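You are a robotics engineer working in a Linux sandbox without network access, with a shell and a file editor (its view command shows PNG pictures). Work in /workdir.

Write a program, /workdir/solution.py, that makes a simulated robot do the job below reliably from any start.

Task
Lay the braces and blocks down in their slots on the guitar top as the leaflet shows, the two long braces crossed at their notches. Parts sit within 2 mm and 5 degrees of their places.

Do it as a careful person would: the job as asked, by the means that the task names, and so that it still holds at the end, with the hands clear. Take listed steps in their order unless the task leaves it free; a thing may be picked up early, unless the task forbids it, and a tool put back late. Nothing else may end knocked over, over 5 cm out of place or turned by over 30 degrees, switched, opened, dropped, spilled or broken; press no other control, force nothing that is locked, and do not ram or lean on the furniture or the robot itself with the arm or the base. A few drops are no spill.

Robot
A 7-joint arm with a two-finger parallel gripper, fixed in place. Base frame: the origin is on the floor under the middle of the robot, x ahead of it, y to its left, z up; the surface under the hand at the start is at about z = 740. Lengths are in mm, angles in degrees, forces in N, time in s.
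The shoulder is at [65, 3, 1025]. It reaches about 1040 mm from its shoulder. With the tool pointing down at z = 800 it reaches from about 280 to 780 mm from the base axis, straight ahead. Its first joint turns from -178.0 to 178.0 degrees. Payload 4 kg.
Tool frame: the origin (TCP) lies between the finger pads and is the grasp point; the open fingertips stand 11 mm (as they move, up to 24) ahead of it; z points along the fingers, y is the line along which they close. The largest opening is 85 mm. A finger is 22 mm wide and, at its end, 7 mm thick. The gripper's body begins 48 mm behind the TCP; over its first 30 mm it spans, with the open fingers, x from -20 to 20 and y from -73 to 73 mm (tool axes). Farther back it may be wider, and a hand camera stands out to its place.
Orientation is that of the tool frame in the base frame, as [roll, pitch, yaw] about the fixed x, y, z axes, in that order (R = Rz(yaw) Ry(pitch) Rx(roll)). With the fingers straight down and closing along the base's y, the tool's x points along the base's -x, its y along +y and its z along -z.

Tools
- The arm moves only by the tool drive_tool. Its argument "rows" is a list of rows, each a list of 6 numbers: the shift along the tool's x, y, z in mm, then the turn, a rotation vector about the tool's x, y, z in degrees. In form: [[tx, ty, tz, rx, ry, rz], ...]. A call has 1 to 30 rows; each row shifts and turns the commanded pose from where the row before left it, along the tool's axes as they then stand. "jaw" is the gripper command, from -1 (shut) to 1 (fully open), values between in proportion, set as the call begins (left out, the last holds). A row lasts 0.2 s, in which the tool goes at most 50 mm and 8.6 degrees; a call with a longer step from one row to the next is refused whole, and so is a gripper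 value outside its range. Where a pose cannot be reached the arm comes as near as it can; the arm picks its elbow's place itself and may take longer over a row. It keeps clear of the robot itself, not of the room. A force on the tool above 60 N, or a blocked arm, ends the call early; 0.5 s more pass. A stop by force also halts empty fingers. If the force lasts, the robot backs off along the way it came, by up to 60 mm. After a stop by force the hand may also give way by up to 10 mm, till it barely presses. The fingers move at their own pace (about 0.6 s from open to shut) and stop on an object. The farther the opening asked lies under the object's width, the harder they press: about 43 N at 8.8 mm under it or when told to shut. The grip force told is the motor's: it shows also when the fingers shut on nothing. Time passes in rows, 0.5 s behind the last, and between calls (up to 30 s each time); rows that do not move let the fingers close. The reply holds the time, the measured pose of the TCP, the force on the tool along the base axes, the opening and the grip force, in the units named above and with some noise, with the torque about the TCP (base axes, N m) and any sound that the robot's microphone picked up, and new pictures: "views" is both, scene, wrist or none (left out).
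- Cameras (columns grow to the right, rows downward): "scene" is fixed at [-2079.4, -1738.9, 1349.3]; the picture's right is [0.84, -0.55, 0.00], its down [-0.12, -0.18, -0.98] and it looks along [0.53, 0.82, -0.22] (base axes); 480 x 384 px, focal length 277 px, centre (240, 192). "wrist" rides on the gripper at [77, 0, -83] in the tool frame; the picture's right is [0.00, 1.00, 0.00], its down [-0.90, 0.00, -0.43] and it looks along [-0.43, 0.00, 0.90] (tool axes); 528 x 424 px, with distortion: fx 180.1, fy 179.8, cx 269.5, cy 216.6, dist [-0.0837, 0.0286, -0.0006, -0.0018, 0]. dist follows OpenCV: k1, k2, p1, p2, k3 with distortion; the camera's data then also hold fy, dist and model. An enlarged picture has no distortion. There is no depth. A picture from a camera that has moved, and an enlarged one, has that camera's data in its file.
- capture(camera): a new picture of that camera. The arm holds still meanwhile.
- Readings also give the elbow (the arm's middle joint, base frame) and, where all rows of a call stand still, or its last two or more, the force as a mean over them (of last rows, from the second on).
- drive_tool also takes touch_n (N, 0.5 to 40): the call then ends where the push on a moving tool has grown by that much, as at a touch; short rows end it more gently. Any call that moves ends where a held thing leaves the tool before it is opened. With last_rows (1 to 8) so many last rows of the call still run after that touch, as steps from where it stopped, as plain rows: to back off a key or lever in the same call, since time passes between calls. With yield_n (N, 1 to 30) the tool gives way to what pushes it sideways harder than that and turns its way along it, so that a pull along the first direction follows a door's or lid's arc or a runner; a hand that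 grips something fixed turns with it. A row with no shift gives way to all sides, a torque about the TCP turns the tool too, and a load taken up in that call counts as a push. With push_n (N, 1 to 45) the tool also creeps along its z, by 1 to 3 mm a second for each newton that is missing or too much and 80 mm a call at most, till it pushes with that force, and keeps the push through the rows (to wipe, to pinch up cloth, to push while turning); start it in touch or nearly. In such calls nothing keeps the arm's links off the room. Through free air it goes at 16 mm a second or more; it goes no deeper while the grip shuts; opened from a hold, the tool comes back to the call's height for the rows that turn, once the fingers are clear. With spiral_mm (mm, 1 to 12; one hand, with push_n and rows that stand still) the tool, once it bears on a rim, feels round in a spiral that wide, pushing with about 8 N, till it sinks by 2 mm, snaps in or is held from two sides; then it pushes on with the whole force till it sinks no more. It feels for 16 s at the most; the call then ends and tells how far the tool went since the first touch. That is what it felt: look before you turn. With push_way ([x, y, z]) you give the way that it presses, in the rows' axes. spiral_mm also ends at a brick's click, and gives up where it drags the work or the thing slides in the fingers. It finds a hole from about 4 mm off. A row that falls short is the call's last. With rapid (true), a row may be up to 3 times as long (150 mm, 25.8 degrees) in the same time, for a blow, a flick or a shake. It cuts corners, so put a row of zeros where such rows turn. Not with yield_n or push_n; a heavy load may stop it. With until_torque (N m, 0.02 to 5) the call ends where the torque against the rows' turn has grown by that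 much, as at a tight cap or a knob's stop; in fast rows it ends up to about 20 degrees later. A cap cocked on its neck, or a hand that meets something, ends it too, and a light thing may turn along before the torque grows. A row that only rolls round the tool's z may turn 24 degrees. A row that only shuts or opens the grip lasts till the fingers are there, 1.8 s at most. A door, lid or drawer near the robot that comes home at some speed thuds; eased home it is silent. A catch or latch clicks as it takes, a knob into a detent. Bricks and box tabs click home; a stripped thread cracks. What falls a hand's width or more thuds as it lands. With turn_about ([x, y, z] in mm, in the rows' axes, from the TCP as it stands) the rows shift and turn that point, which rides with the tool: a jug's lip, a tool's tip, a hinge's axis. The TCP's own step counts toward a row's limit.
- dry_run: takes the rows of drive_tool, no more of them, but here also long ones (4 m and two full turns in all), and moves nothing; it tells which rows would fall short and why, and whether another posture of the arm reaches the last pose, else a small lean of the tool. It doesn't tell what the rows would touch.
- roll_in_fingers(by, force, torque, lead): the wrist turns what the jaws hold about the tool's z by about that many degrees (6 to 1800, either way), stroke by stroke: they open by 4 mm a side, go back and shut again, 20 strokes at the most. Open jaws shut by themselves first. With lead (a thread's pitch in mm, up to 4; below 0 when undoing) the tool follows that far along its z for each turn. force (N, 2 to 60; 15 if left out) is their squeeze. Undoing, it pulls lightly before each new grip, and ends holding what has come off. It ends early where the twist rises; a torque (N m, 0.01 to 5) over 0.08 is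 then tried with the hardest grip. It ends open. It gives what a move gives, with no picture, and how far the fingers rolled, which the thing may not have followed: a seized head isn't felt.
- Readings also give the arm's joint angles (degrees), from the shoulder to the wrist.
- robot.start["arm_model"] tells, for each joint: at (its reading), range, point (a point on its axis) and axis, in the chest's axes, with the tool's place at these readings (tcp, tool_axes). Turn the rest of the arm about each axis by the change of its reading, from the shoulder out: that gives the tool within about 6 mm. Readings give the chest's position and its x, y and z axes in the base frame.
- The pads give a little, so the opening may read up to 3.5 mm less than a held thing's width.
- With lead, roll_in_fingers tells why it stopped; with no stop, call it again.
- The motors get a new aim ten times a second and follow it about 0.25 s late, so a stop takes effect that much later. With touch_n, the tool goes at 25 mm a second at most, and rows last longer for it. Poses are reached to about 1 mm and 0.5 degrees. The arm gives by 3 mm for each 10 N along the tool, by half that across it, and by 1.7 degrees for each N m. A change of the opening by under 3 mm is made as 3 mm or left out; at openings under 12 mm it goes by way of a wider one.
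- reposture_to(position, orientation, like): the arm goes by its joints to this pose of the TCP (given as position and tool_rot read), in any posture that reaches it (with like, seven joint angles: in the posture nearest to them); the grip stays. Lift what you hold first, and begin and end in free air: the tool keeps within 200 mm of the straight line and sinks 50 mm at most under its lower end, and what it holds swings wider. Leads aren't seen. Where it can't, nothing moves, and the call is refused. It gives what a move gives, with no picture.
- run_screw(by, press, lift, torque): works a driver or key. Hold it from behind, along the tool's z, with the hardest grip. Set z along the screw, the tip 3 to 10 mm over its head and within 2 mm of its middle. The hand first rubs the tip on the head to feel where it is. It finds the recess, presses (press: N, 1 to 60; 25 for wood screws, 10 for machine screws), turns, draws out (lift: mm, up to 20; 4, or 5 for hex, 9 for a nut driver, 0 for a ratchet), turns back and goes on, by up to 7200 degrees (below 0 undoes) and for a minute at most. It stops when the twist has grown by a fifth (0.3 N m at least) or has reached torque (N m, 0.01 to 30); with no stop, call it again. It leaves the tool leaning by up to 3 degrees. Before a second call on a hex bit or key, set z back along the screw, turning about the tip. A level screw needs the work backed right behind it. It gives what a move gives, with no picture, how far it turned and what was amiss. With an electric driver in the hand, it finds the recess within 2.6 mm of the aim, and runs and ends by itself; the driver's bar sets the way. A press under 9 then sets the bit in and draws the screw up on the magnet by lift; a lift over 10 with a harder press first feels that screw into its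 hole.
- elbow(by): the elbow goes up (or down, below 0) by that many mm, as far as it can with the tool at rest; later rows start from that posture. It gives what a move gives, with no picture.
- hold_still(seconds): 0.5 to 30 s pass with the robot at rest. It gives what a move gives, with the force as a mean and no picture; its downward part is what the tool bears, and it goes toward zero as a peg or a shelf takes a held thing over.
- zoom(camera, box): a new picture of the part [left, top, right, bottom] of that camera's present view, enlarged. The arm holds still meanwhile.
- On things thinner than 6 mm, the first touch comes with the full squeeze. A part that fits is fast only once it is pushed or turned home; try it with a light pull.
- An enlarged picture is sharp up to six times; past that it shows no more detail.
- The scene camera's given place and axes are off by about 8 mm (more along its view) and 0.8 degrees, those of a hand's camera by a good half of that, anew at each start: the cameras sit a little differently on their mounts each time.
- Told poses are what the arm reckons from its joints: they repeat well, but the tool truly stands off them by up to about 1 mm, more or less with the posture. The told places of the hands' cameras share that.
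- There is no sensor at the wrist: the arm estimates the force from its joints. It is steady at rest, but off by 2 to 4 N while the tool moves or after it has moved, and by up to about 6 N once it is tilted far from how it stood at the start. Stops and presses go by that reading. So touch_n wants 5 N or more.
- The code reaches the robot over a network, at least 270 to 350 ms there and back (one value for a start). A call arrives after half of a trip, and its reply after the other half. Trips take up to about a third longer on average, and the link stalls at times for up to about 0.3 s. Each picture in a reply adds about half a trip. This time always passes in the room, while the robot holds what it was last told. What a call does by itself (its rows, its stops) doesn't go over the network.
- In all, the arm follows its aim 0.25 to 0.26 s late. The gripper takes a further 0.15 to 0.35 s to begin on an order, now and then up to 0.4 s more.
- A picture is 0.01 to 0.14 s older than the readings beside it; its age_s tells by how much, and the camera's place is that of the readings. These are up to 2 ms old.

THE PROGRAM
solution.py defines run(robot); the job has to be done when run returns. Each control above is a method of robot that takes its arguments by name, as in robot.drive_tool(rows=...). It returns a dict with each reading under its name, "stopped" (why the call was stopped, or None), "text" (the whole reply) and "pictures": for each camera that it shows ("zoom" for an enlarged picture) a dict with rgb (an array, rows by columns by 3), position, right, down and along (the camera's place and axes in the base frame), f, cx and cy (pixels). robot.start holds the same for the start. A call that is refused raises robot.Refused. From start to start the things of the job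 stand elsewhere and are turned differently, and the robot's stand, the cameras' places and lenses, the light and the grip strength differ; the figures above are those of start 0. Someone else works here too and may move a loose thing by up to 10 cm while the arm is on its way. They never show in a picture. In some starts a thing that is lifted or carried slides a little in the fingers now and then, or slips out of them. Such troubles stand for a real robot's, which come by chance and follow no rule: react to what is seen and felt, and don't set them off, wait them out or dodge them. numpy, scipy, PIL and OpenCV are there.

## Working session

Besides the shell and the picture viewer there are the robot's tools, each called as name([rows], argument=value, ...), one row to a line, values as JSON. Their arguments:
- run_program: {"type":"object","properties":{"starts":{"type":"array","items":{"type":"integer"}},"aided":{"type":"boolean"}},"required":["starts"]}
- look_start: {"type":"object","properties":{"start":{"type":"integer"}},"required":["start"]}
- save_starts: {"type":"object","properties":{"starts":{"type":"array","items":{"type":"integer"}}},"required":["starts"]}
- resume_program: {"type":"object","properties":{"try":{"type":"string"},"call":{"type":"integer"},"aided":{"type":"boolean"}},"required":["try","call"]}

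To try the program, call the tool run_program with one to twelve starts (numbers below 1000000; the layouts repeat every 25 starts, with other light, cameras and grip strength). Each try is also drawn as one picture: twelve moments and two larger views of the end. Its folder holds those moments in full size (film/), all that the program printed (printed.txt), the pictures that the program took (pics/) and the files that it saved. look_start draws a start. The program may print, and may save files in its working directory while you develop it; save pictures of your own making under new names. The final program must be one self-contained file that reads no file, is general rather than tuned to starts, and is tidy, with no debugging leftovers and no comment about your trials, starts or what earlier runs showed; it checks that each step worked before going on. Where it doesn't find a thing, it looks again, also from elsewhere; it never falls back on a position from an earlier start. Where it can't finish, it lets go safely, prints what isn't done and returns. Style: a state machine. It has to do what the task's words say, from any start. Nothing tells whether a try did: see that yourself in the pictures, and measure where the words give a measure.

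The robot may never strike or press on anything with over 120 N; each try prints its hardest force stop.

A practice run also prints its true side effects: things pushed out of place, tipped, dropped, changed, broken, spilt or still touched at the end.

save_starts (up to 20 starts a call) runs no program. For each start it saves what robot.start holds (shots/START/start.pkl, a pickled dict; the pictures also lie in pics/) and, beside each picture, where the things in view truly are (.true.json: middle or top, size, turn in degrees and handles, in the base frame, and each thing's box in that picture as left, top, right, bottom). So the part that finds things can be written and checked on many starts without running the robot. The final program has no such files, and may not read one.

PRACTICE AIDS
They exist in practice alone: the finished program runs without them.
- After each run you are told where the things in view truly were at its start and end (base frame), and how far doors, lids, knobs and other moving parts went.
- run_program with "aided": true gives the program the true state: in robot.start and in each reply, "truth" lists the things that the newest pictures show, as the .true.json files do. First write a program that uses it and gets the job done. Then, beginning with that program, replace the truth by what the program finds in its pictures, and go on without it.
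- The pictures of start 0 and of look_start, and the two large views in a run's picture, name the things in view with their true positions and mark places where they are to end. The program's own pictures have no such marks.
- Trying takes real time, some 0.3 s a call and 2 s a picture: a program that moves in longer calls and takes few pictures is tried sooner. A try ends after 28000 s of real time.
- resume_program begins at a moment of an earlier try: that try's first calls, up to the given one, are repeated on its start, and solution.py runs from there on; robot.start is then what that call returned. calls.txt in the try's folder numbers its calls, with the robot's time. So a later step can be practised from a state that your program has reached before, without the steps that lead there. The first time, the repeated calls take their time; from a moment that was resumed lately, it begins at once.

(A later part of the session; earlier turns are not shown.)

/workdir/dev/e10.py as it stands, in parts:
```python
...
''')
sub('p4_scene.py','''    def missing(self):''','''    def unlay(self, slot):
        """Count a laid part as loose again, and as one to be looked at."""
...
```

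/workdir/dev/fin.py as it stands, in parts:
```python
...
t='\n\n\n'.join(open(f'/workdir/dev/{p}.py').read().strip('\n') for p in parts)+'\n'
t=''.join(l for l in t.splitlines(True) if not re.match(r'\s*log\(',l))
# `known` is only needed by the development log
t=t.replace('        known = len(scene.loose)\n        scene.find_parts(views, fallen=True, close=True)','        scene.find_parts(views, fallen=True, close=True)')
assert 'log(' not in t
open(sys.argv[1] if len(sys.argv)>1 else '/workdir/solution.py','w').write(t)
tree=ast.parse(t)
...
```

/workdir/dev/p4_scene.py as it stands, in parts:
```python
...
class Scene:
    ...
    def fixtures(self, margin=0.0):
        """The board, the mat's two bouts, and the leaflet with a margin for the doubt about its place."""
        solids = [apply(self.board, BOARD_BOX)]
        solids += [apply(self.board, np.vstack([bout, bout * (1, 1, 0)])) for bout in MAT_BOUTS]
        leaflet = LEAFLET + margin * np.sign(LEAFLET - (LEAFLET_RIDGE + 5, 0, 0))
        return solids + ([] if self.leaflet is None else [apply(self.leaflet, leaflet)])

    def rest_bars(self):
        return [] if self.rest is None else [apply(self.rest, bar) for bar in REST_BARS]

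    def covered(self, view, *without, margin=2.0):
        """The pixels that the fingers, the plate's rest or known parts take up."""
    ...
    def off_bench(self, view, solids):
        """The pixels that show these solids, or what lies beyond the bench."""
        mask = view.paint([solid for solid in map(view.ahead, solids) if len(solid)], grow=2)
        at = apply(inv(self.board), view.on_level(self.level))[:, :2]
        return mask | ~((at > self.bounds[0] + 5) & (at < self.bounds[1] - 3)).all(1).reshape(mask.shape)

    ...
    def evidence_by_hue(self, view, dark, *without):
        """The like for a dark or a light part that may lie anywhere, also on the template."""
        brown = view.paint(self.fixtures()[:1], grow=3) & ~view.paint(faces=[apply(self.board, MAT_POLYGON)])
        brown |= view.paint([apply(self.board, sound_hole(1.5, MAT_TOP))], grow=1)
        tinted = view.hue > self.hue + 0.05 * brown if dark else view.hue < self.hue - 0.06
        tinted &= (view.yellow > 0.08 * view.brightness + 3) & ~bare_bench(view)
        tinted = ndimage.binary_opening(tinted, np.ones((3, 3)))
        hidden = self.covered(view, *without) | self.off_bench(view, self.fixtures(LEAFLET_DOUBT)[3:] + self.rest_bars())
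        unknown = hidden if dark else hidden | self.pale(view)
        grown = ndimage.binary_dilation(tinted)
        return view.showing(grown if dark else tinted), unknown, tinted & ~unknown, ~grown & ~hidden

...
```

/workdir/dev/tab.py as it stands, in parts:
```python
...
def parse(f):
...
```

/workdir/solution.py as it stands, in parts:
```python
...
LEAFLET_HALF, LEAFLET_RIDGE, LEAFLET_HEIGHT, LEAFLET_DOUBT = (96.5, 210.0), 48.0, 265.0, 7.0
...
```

```bash
cd /workdir/dev && cat p6_job.py
```

```text
# ------------------------------------------------------------------ the job
# Stations over the board: x, y, the camera's side, lean and distance.
OVER_BOARD = [(-20, 0, 0, 22, 300), (0, 0, 100, 15, 260), (0, 90, 50, 0, 190),
              (0, -90, -50, 0, 190), (0, 0, -100, 15, 260)]
# Stations over the bench: x, y and lean.
OVER_BENCH = [(-70, -200, 3), (-70, -440, 3), (90, -440, 25), (90, -200, 25),
              (90, 200, 25), (90, 410, 25), (-70, 410, 3), (-70, 200, 3)]
# Ways to slide a part that does not drop into its slot: along, across, and its ends round.
SLIDES = [[], [(3, 0, 0), (-3, 0, 0)], [(3, 1.3, 0), (-3, 1.3, 0), (-3, -1.3, 0), (3, -1.3, 0)],
          [(0, 0, 3.5), (0, 0, -3.5), (0, 0, 0), (0, 3, 0), (0, -3, 0)],
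          [(4.5, 2.2, 1.2), (-4.5, 2.2, -1.2), (-4.5, 0, 1.2), (4.5, 0, -1.2), (4.5, -2.2, 1.2), (-4.5, -2.2, -1.2)]]
# Where to try the upper brace on the lower one's notch: along and across.
NOTCH_TRIES = [(0, 0), (1, 0), (-1, 0), (0, 1), (0, -1),
               (1.4, 1), (-1.4, -1), (1.4, -1), (-1.4, 1), (2.2, 0), (-2.2, 0)]
PRELOAD = 2.2


class GiveUp(Exception):
    """The job cannot be finished."""


def squared(held, shape, opening):
    """The pose in the tool frame once the pads have squared the part up, and its axis between them."""
    axis = int(np.argmax(np.abs(held[1, :3]) - np.abs(shape.size - opening - 0.3) / 6))
    normal, middle = held[:3, axis] * np.copysign(1, held[1, axis]), apply(held, (0, 0, shape.height / 2))
    pivot = middle - np.outer(held[:3, 0], held[:3, 0]) @ middle * (axis != 0)
    turn = np.cross(normal, (0, 1, 0))
    turn *= np.degrees(np.arccos(np.clip(normal[1], -1, 1))) / (np.linalg.norm(turn) + 1e-12)
    return pose(pivot * (1, 0, 1)) @ twist(np.r_[0, 0, 0, turn]) @ pose(-pivot) @ held, axis


class Job:
    """A state machine: each state is a method that returns the next state."""

    def __init__(self, robot):
        self.robot, self.arm = robot, Arm(robot)
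        self.scene = self.planner = None
        self.slot = self.part = self.grasp = self.held = self.seat = self.stroke = None
        self.sightings, self.searches, self.tries = 0, 0, collections.Counter()
        self.bench_views, self.snags, self.unchecked = [], [], []
        self.review_due = self.nudged = self.crossed = self.surveyed = False

    def run(self):
        state = self.find_template
        while state is not None:
            try:
                log('state', state.__name__)
                state = state()
            except (Blocked, self.robot.Refused):
                log('TROUBLE', __import__('sys').exc_info()[1])
                state = self.recover
            except Exception as reason:  # GiveUp, or anything unforeseen: the hand is made safe all the same
                log('GIVEUP', __import__('traceback').format_exc())
                self.give_up(reason)
                state = None

    def count(self, what, limit):
        self.tries[what] += 1
        if self.tries[what] > limit:
            raise GiveUp(what)
        return self.tries[what]

    # -------------------------------------------------------------- helpers
    def travel(self, goal, opening=None):
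        points = None if self.held is None else apply(self.held, self.part.shape.points[::3])
        goals = self.planner.route(goal, None if self.held is None else self.part, points, opening)
        if goals is None:
            raise Blocked("no free way")
        self.arm.move(*goals, **({} if opening is None else {"jaw": jaw_for(opening)}))
        log('   at', np.round(self.arm.reply["joint angles"]).astype(int).tolist())

    def retreat(self, side=None):
        """Draw the hand up and in, clear of everything, and unwind the arm towards the template."""
        arm = self.arm
        arm.command, bearing = arm.tool, arm.bearing(arm.tool, 0)
        lifts = [raised(arm.tool, by) for by in (8, 30, 60) if arm.tool[2, 3] < arm.shoulder[2]] or [arm.tool]
        way = arm.shoulder + apply(pose(yaw=bearing), (370, 0, 60)) - lifts[-1][:3, 3]
        steps = int(np.linalg.norm(way) / 35) + 1
        arm.drive(lifts + [shifted(lifts[-1], way * (i + 1) / steps) for i in range(steps)])
        if side is None:
            side = bearing if self.scene is None else arm.bearing(self.scene.board, 0)
        rest = hand(arm.shoulder + apply(pose(yaw=side), (400, 0, 45)), side, 15)
        try:
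            arm.unwind(rest)
        except self.robot.Refused:
            arm.move(rest)

    def within_reach(self, T):
        """T, shifted to or from the shoulder as far as the arm needs."""
        outward = np.r_[(T[:3, 3] - self.arm.shoulder)[:2], 0]
        outward /= np.linalg.norm(outward)
        options = (shifted(T, outward * by) for by in sorted(range(-300, 301, 10), key=abs))
        return next((option for option in options if self.arm.reaches(option, 4)), T)

    def look_at(self, *solids, margin=12.0):
        """An enlarged picture of these solids."""
        points = np.vstack(solids)
        return self.arm.look(np.vstack([points + step for step in corners((-margin, -margin, 0), (margin, margin, 1))]))

    def visit_sides(self, part, back=0.0):
        """Go to each side of the part in turn, for a slanting look from that far `back`."""
        frame, board = stance(part)[0], self.scene.board
        frame = pose(frame[:3, 3], heading(board) + wrap(heading(frame) - heading(board), 180))
        first = 1 if apply(inv(frame), board[:3, 3])[1] < 0 else -1
        for side in (first, -first):
            stations = (self.within_reach(aimed(apply(frame, (-back, aside * side, 0)), yaw, 15, 190 + back / 2))
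                        for aside in (85, 50, 15, -40, -120) for yaw in (heading(frame), heading(board)))
            station = next((T for T in stations if self.planner.route(T, opening=85) is not None), None)
            if station is not None:
                self.travel(station, 85)
            yield side

    def next_slot(self):
        return next((slot for slot in range(len(SLOTS)) if slot not in self.scene.laid), None)

    def look_from(self, eyes, yaw, *solids, margin):
        """A list of one picture, set right by the slots' rims, from the first of these places that is free; or none."""
        turned = hand((0, 0, 0), yaw, 8)
        for eye in eyes:
            station = self.within_reach(shifted(turned, eye - apply(turned, CAMERA_PLACE)))
            if self.planner.route(station, opening=12) is not None:
                self.travel(station, 12)
                view = self.look_at(*solids, margin=margin)
                view.displace(inv(self.drift(view)))
                return [view]
        return []

    def look_round(self, dark, place, guesses, least=0.7):
        """Look at a place from four sides, for a missing part that may lie there in any pose."""
        scene, views, slot = self.scene, [], self.next_slot()
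        size = 25 + max(SHAPES[kind].length for kind in scene.missing() if SHAPES[kind].dark == dark) / 2
        for ahead, left in ((1, 1), (-1, 1), (-1, -1), (1, -1)):
            eyes = [place + scene.board[:3, :3] @ (x * ahead, y * left, 160 + size / 4)
                    for x in (80, 50, 20) for y in (90, 45, 0)]
            views += self.look_from(eyes, heading(scene.board), [place], margin=max(size, 60))
        kind, seat = SLOTS[slot][0], self.seat_of(slot)
        if np.linalg.norm(seat[:3, 3] - place) < size:
            tipped = [seat @ pose((0, 0, 3), roll=roll) for roll in (50, -50)]
            guesses = guesses + [(LOWER if kind == UPPER else kind, T) for T in [seat] + tipped]
        log('   round', place.round(), dump=dict(views=views, scene=scene, dark=dark, place=place, guesses=guesses))
        if views:
            scene.find_stray(views, dark, place, guesses, least)

    def seat_of(self, slot):
        return slot_pose(self.scene.board, slot)

    def drift(self, view):
        """How the board is displaced in this view, which is what the arm is off by here."""
        board, marks = register(view, self.scene.board, self.scene.covered(view),
                                (1.5, 1.5, FIXED, FIXED, FIXED, 0.15), (2.5, 1.5, 1))
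        log('   reg', untwist(inv(self.scene.board) @ board).round(2), len(marks[0]), round(marks[3], 2))
        return board @ inv(self.scene.board) if len(marks[0]) > 15 else np.eye(4)

    def sight(self, tool, opening):
        """Look at the loose part from over this pose.  Gives its displacement, None if it is gone."""
        scene, part = self.scene, self.part
        self.travel(raised(tool, ABOVE), opening)
        view = self.look_at(part.solid(), margin=20)
        if scene.on_board(part.solid()):
            bare, mask = scene.evidence_by_hue(view, part.shape.dark, part)[3], view.paint_part(part.kind, part.pose)
            T, truth = part.pose, float((mask & bare).sum() < 0.35 * mask.sum())
        else:
            evidence = scene.evidence(view, part)
            T, _, truth = scene.judge([evidence], part.kind, part.pose)
            T = held_back(*evidence[:2], part.kind, T, part.pose)
        log('   look', untwist(inv(part.pose) @ T).round(2)[[0, 1, 5]], round(truth, 2), dump=dict(views=[view], scene=scene, kind=part.kind, pose=part.pose))
        if truth < 0.6 or np.linalg.norm(T[:3, 3] - part.pose[:3, 3]) > 6:
            scene.loose.remove(part)
            return None
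        change, part.pose = T @ inv(part.pose), T
        return change

    def measure_held(self, view, reaches):
        """Find the part's place in the fingers.  Its end counts only as far off as it was looked for."""
        part, scene, expected = self.part, self.scene, self.arm.tool @ self.held
        hidden = scene.covered(view, part, margin=1) | scene.wooden(view) | scene.off_bench(view, [])
        T, _ = fit_part([(view, hidden)], part.kind, expected, (3, 0.7, FIXED, FIXED, FIXED, 0.5), reaches)
        part.pose = held_back(view, hidden, part.kind, T, expected, 1.6 * reaches[0])
        log('   inhand', untwist(inv(self.arm.tool @ self.held) @ part.pose).round(2)[[0, 1, 5]], round(_, 2), self.arm.opening, dump=dict(views=[view], held=self.held, kind=part.kind, scene=scene))
        self.held = inv(self.arm.tool) @ part.pose

    def hop(self, T, clear):
        """Lift the held part to `clear` over the pose T, and take it across to there."""
        arm, goal = self.arm, raised(T, clear) @ inv(self.held)
        self.steer(arm.path([raised(arm.tool, max(0.0, goal[2, 3] - arm.tool[2, 3])), goal], 20))

    def steer(self, poses):
        if self.arm.drive(poses) or self.has_dropped():
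            raise Blocked(self.arm.reply["stopped"])

    def touch_down(self, T, clear, doubt=np.inf):
        """Take the held part to `clear` over the pose T and feel it down.  Gives its height over T."""
        self.hop(T, clear)
        self.arm.trust(0.7)
        return self.press(T @ inv(self.held), doubt)

    def sink(self, T, ledge):
        """Aim the held part a little under a ledge that high over T, and slide it about till it gets past."""
        arm, low, length = self.arm, raised(T, ledge - PRELOAD), self.part.shape.length
        goal, rate = low @ inv(self.held), np.degrees(2 / max(length, 100))
        for legs in SLIDES:
            if self.part.kind == UPPER:
                legs = [(np.clip(across, -1.3, 1.3), along, turn) for along, across, turn in legs]
            goals = [low @ pose((along, across, 0), rate * turn) @ inv(self.held) for along, across, turn in legs]
            self.steer(arm.path(goals + [goal], 1.0 if legs else 2.0, turn=rate) + [goal])
            log('   sink', round(ledge, 1), len(legs), untwist(inv(T @ inv(self.held)) @ arm.tool).round(2), arm.reply["force"])
            if arm.tool[2, 3] < goal[2, 3] + PRELOAD - 1:
                return True
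        return False

    def press(self, goal, doubt=np.inf):
        """Feel down to a touch, and again more firmly if it is higher than `doubt`.  Gives the height over the goal."""
        arm = self.arm
        for force in (9, 22):
            touched = arm.feel(raised(goal, min(-22, self.scene.level + 10 - goal[2, 3])), force, 2)
            log('   touch', untwist(inv(goal) @ arm.tool).round(2), arm.reply["force"])
            if not touched or self.has_dropped():
                raise Blocked("nothing was felt")
            if arm.tool[2, 3] - goal[2, 3] < doubt:
                break
        return arm.tool[2, 3] - goal[2, 3]

    def pressing_pose(self, yaw):
        """The shut hand's pose on the middle of the part, once that is home."""
        top = self.scene.level + SLOT_FLOOR + self.part.shape.height
        return hand((*self.seat[:2, 3], top + tip_length(0)), yaw)

    def has_dropped(self):
        return self.held is not None and self.arm.opening < max(self.grasp.width - 3.5, 1.0)

    def let_go(self, opening, lift=ABOVE):
        arm = self.arm
        arm.set_jaws(min(opening, 85), 3)
        self.held = None
        arm.move(raised(arm.tool, 8), raised(arm.tool, lift))

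    def seen_in_slot(self, slot, views):
        """Whether the views show the laid part in its slot, both ends down; its pose is brought up to date."""
        scene, part = self.scene, self.scene.laid[slot]
        seat = max(seatings(part.kind, self.seat_of(slot)), key=lambda T: T[:3, 0] @ part.pose[:3, 0])
        sights = [(view, scene.covered(view, part, margin=1) | scene.wooden(view, slot)) for view in views]
        T, share = fit_part(sights, part.kind, seat, (2, 2, 2, 4, 300 / part.shape.length, 2), (3.5, 2.5, 1.5, 1),
                            SLOT_DEPTH + 0.2)
        wrong = allowed = 0
        for view, hidden in sights:
            mask = cv2.erode(view.paint_part(part.kind, T).astype(np.uint8), np.ones((3, 3), np.uint8)) > 0
            telling = mask & ~hidden & (part.shape.dark | ~scene.wooden(view))
            wrong += (telling & ((view.blueness > 0.02) | (part.shape.dark & (view.hue < scene.hue)))).sum()
            allowed += 0.4 * telling.sum() + 0.03 * mask.sum()
        along, across, up, _, pitch, turn = untwist(inv(seat) @ T)
        higher_end = up + abs(np.radians(pitch)) * part.shape.length / 2
        log('   check', np.round([along, across, turn], 2), round(share, 2), 'wrong', wrong, int(allowed), 'slot', slot, 'end', round(higher_end, 1), len(views))
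        good = (share > 0.65 and wrong <= allowed and higher_end < 2.1 + part.shape.length / 150
                and (np.abs([along, across, turn]) < (2.5, 1.7, 4)).all())
        part.pose = seat @ pose((along, across, 0), turn) if good else seat
        return good

    def board_views(self, stations):
        """Pictures of the template, each set right by the slots' rims."""
        views = []
        for station in stations:
            self.travel(self.within_reach(station), 85)
            views.append(self.arm.look(box=[100, 70, 430, 335]))
            views[-1].displace(inv(self.drift(views[-1])))
        log('   seen', dump=dict(views=views, scene=self.scene, slot=self.slot))
< truncated lines 268-484 >
...g the part beside its slot, and see both in one picture."""
        arm, part = self.arm, self.part
        laying = self.planner.laying(part, self.held, self.seat_of(self.slot), self.grasp.width)
        self.sightings += 1
        if laying is None or self.sightings > 3:
            return self.set_down
        seat = laying[1]
        self.travel(self.planner.hover(part, self.held, seat))
        part.pose = arm.tool @ self.held
        view = self.look_at(part.solid(), apply(seat, part.shape.corners))
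        self.measure_held(view, (5, 3, 1.5, 1))
        self.seat = self.drift(view) @ seat
        return {PLATE: self.lower, UPPER: self.cross}.get(part.kind, self.rest_on_rim)

    def rest_on_rim(self):
        """Rest the part on the mat by its slot, which levels it and tells how low it hangs."""
        arm, part = self.arm, self.part
        rest = self.planner.on_rim(part, self.held, self.seat, self.grasp.width)
        arm.move(raised(rest, HOVER - 6) @ inv(self.held))
        height = self.touch_down(rest, 7, 1.2)
        self.held = inv(arm.tool) @ raised(arm.tool @ self.held, -height)
        return self.lower if abs(height) < 1.2 else self.lift_off

    def cross(self):
        """Lower the upper brace into the notch, turned a little for more play.

        It is lifted between tries, since sliding it along would roll the lower brace over."""
        arm, height = self.arm, self.part.shape.height
        turn, clear = pose((NOTCH_AT, 0, 0), -3) @ pose((-NOTCH_AT, 0, 0)), height + 3
        self.crossed = True
        arm.move(raised(self.seat @ turn, HOVER - 6) @ inv(self.held))
        for along, across in NOTCH_TRIES:
            T = self.seat @ pose((along, across, 0)) @ turn
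            self.hop(T, clear)
            goal = raised(T, SLOT_DEPTH + 1) @ inv(self.held)
            for over in (6, 0):
                arm.trust(0.7)
                if arm.feel(raised(goal, over), 7, 2):
                    break
            log('   peck', along, across, untwist(inv(T @ inv(self.held)) @ arm.tool).round(2), arm.reply["force"], bool(arm.reply["stopped"]))
            if arm.tool[2, 3] < goal[2, 3] + 1:
                self.seat = self.seat @ pose((0.6 * along, 0.6 * across, 0))
                return self.lower
            clear = arm.tool[2, 3] - goal[2, 3] + SLOT_DEPTH + 5.5
        return self.lift_off

    def lower(self):
        """Work the part into its slot: past the rim, then with both ends, as far as the fingers let it."""
        fingertips = apply(inv(self.held), hand_points(round(self.grasp.width)))[:, 2].min()
        lowest = max(0.0, SLOT_DEPTH - fingertips)
        if lowest > 1.2:
            self.touch_down(self.seat, SLOT_DEPTH + 1.5)
            return self.release
        for _ in range(3 if self.part.kind == UPPER else 1):
            self.hop(self.seat, SLOT_DEPTH + 1.5)
            self.arm.trust(0.7)
            if self.sink(self.seat, SLOT_DEPTH) and (self.sink(self.seat, lowest + SLOT_DEPTH / 2) or lowest > 0.6):
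                return self.release
        return self.lift_off

    def lift_off(self):
        """Lift the part straight off the template, to measure it again or to take it anew."""
        self.arm.move(raised(self.arm.tool, HOVER))
        return self.set_down if self.part.kind == UPPER else self.carry

    def release(self):
        self.part.pose = self.arm.tool @ self.held
        self.let_go(self.grasp.width + RELEASE, 15 + self.part.shape.height / 2)
        return self.press_home

    def press_home(self):
        """Press on the part with the shut fingers, whose height tells whether it is home."""
        arm, part = self.arm, self.part
        goal = self.pressing_pose(hand_angles(arm.tool)[0])
        arm.move(raised(goal, 10))
        arm.set_jaws(0, 3)
        height = self.press(goal, 0.9)
        if part.kind == PLATE and height > 0.9 and not self.nudged:
            return self.nudge
        self.nudged, across = False, 1.0 if part.shape.width > part.shape.height else 0.6
        for sweep in () if part.kind == PLATE else (4.0, 7.0):
            if 0.9 < height < SLOT_DEPTH + 1.5:
                legs = [(0, 0), (1, 0), (-1, 0), (0, 0), (0, across), (0, -across), (0, 0)]
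                arm.drive(arm.path([goal @ pose((sweep * x, sweep * y, 5 - height)) for x, y in legs]
                                   + [raised(goal, height + 3)], 3))
                height = self.press(goal)
        arm.move(raised(arm.tool, 1.2))
        self.let_go(13)  # a narrow part can catch on the shut tips, so they open before they rise
        if not -1.8 < height <= 0.9:
            part.doubt = "stance"
            return self.choose
        self.scene.loose.remove(part)
        self.scene.laid[self.slot], self.tries["found in", self.slot] = part, 0
        self.unchecked.append(self.slot)
        self.review_due |= self.next_slot() is None
        return self.check

    def nudge(self):
        """Push towards the slot from each side, just over the mat: that gets the thin plate off the rim."""
        arm, shape = self.arm, self.part.shape
        self.count("the plate does not drop into its slot", 8)
        middle = raised(self.pressing_pose(hand_angles(arm.tool)[0]), SLOT_DEPTH - shape.height)
        for turn in (90, 270, 0, 180):
            edge = shape.width / 2 + FINGER_THICK if turn % 180 else shape.length / 2 + FINGER_HALF
            start, end = (shifted(middle, (self.seat @ pose(yaw=turn))[:3, 0] * (edge + by)) for by in (13, -1.3))
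            arm.move(raised(arm.tool, max(0.0, middle[2, 3] + 18 - arm.tool[2, 3])), raised(start, 18), jaw=-1)
            height = self.press(start) + 1.0
            arm.drive(arm.path([raised(start, height), raised(end, height)], 3) + [raised(end, height)])
            log('   nudge', untwist(inv(end) @ arm.tool).round(2), arm.reply["force"])
        arm.move(raised(arm.tool, 12))
        self.nudged = True
        return self.press_home

    def check(self):
        """See from both sides that a part has stayed in its slot.  After three doubts, the touch alone counts."""
        scene, slot = self.scene, self.unchecked.pop()
        part, yaw, views = scene.laid[slot], hand_angles(self.arm.tool)[0], []
        for side in (1, -1):
            eyes = [apply(part.pose, (0, side * aside, 165 + part.shape.length / 4)) for aside in (85, 60, 30)]
            views += self.look_from(eyes, yaw, part.solid(), margin=25)
        log('   seen', dump=dict(views=views, scene=self.scene, slot=slot))
        if not self.seen_in_slot(slot, views) and self.tries["doubts", slot] < 3:
            self.tries["doubts", slot] += 1
            scene.unlay(slot)
        return self.choose

    def review(self):
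        """Look over the whole template with the hand clear of it."""
        views = self.board_views(board_stations(self.scene.board)[::-1])
        self.unchecked = [slot for slot in self.scene.laid if not self.seen_in_slot(slot, views)]
        self.review_due = False
        return self.choose

    def finish(self):
        self.travel(self.within_reach(board_stations(self.scene.board)[0]), 85)
        print("All braces and blocks lie in their slots.")

    # -------------------------------------------------------------- states: getting a part within reach
    def clear_template(self):
        """Press home a stray part that has come to lie in the slot; take any other off the template.

        A part that seems half in the slot and offers no grip is pressed too: the touch tells how it lies."""
        part, kind, seat = self.part, SLOTS[self.slot][0], self.seat_of(self.slot)
        self.review_due, self.grasp = True, self.planner.grasp(part, MOVE)[1]
        log('   clear', part.kind, untwist(inv(self.scene.board) @ part.pose).round(), self.grasp and np.round(self.grasp[1:-1]))
        misses = np.abs([untwist(inv(T) @ part.pose) for T in seatings(part.kind, seat) + [seat @ pose(yaw=180)]])
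        near, half_in = ((misses < times * np.array((3.5, 3.5, 4, 20, 8, 6))).all(1).any() for times in (1, 3.5))
        half_in &= kind == PLATE or self.grasp is None
        if (part.shape.size == SHAPES[kind].size).all() and (near or half_in):
            self.tries["found in", self.slot] += 1
            if self.tries["found in", self.slot] <= (4 if self.grasp is None else 1):
                self.seat, part.kind, part.pose, part.doubt = seat, kind, seat, None
                yaw = heading(self.scene.board) + wrap(heading(seat) - heading(self.scene.board), 180)
                self.travel(raised(self.pressing_pose(yaw), HOVER), part.shape.width + RELEASE)
                return self.nudge if kind == PLATE and not near else self.press_home
        return self.make_room if self.grasp is None else self.approach

    def set_down(self):
        """Put the part down in the open, to take it anew."""
        arm, part = self.arm, self.part
        unsure = self.grasp.purpose == TURN or self.scene.on_board(part.solid()) or not part.level
        place = self.planner.free_place(part, self.held, self.grasp, [place for place, _ in self.snags])
        if place is None:
            raise GiveUp(f"there is no room to set the {part.kind} down")
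        self.travel(raised(place, 25))
        height = self.press(place, 5.5)
        if height > 5.5 and all(abs(height - other) > 1.5 for _, other in self.snags[-1:]):
            self.count("the bench is not clear", 8)
            self.snags.append((place[:3, 3], height))
            return self.set_down
        part.pose = arm.tool @ self.held
        part.pose = laid_flat(part, self.scene.level)
        if unsure or height > 5.5 or part.pose[2, 2] < 0.5:
            part.doubt = "stance"
        arm.move(raised(arm.tool, 1.2))
        self.let_go(arm.opening + RELEASE + 2)
        if self.grasp.purpose == TURN:
            self.retreat()
        return self.choose

    def stand_up(self):
        """Turn a fallen part over in the hand or by a push, or first make or find room for that."""
        part = self.part
        if self.scene.lies_flat(part):
            self.grasp = self.planner.grasp(part, TURN)[1]
            if self.grasp is not None:
                return self.approach
            self.stroke = self.planner.tipping(part)
            if self.stroke is not None:
                return self.push
            places = self.planner.rolling_places(part) if needs_rolling(part) else []
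            if places and places[0][1]:
                zone, (self.part, *_) = places[0]
                self.planner.kept_free.append(zone)
        self.grasp = self.planner.grasp(self.part, MOVE)[1]
        return self.make_room if self.grasp is None else self.approach

    def make_room(self):
        """Drag a part that cannot be gripped into the open, or else get a neighbour out of the way."""
        part = self.part
        frame, axes = stance(part)
        self.planner.kept_free.append(frame @ np.diag([*part.shape.size[axes[:2]] / 2 + 60, 1000, 1]))

        def gap(other):
            return np.linalg.norm(apply(other.pose, other.shape.points[::4])[:, None]
                                  - apply(part.pose, part.shape.points[::4]), axis=2).min()

        for self.part in sorted((other for other in self.scene.loose if gap(other) < 40), key=gap):
            self.grasp = None if self.part is part else self.planner.grasp(self.part, MOVE)[1]
            if self.grasp is not None:
                return self.approach
            self.stroke = self.planner.drag(self.part)
            if self.stroke is not None and self.tries["drags", self.slot, self.part.kind] < 4:
                self.tries["drags", self.slot, self.part.kind] += 1
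                return self.push
        self.part, self.grasp = part, self.planner.grasp(part, MOVE, daring=True)[1]
        if self.grasp is not None:
            return self.approach
        if self.count(f"the {part.kind} cannot be reached", 6) % 2:
            part.doubt = "stance"
        else:
            self.scene.loose.remove(part)  # it may have been mistaken for a part that lies elsewhere
        return self.choose

    def push(self):
        """Make the planned stroke with the shut fingers, its height taken from a touch at its start."""
        arm = self.arm
        self.count(f"the {SLOTS[self.slot][0]} would not go into slot {self.slot + 1}", 24)
        change = self.sight(self.stroke.start, 60)
        if change is None:
            return self.choose
        start, end = change @ self.stroke.start, change @ self.stroke.end
        arm.move(raised(start, 45), jaw=-1)
        arm.set_jaws(0, 3)
        arm.move(raised(start, 25))
        height = self.press(start, 2.5)
        if height < 2.5:
            end = raised(end, height)
            arm.move(raised(start, end[2, 3] - start[2, 3]))
            if not arm.feel(end, 30, 3):
                log('   pushed', untwist(inv(end) @ arm.tool).round(2), arm.reply["force"])
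                arm.drive([shifted(end, step) for step in self.stroke.arc], touch_n=30)
            log('   arc', arm.reply["force"], arm.reply["stopped"])
            self.part.pose = change @ self.stroke.result
        self.planner.failed.clear()
        arm.move(raised(arm.tool, 8), raised(arm.tool, ABOVE))
        return self.examine

    # -------------------------------------------------------------- states: trouble
    def recover(self):
        """Get clear after a move that went wrong, and see whether the part is still held."""
        log('   opening', self.arm.opening, self.arm.tool[:3, 3].round())
        if self.has_dropped():
            print(f"The {self.part.kind} has slipped out of the fingers.")
            self.scene.loose.remove(self.part)
            self.held = None
        else:
            self.count("the arm was blocked again and again", 12)
        if self.scene is None:
            return self.find_template
        self.retreat()
        return self.choose if self.held is None else self.set_down

    def give_up(self, reason):
        """Put down what is held, draw the hand clear and tell what is left to do."""
        for step in (self.set_down, self.lower_and_open):
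            with contextlib.suppress(Blocked, GiveUp, self.robot.Refused):
                if self.held is not None:
                    step()
        with contextlib.suppress(Blocked, self.robot.Refused):
            self.retreat()
        laid = {} if self.scene is None else self.scene.laid
        print(f"Not finished: {reason}. Not laid:",
              ", ".join(kind for slot, (kind, *_) in enumerate(SLOTS) if slot not in laid))

    def lower_and_open(self):
        arm = self.arm
        arm.move(raised(arm.tool, 10))
        arm.feel(raised(arm.tool, self.scene.level - arm.tool[2, 3]), 9, 3)
        self.let_go(arm.opening + 20)


def board_stations(board):
    return [aimed(apply(board, (x, y, MAT_TOP)), heading(board) + yaw, lean, distance)
            for x, y, yaw, lean, distance in OVER_BOARD]


def run(robot):
    Job(robot).run()
```

```bash
cd /workdir/dev && python3 - <<'E'
p='p4_scene.py'; t=open(p).read()
old="        hidden = self.covered(view, *without) | self.off_bench(view, self.fixtures(LEAFLET_DOUBT)[3:] + self.rest_bars())\n"
new="        things = self.fixtures(LEAFLET_DOUBT)[3:] + self.rest_bars()\n        hidden = self.covered(view, *without) | self.off_bench(view, things)\n"
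assert old in t
open(p,'w').write(t.replace(old,new))
E
python3 fin.py && cp /workdir/solution.py /workdir/final_v5.py; ls /workdir; ls /workdir/dev/final_* 2>/dev/null; rm -rf /workdir/__pycache__; python3 -c "import ast;ast.parse(open('/workdir/solution.py').read())"; grep -n "log(\|truth\b.*robot\|open(" /workdir/solution.py | head
```

```text
unused local votes count
unused local votes count
2265 lines; over 120: 0
all.txt
dev
dev_bak1
dev_bak10
dev_bak11
dev_bak12
dev_bak2
dev_bak3
dev_bak4
dev_bak5
dev_bak6
dev_bak7
dev_bak8
dev_bak9
final_v1.py
final_v2.py
final_v3.py
final_v4.py
final_v5.py
pics
runs
shots
solution.py
start0
2252:    def lower_and_open(self):
```

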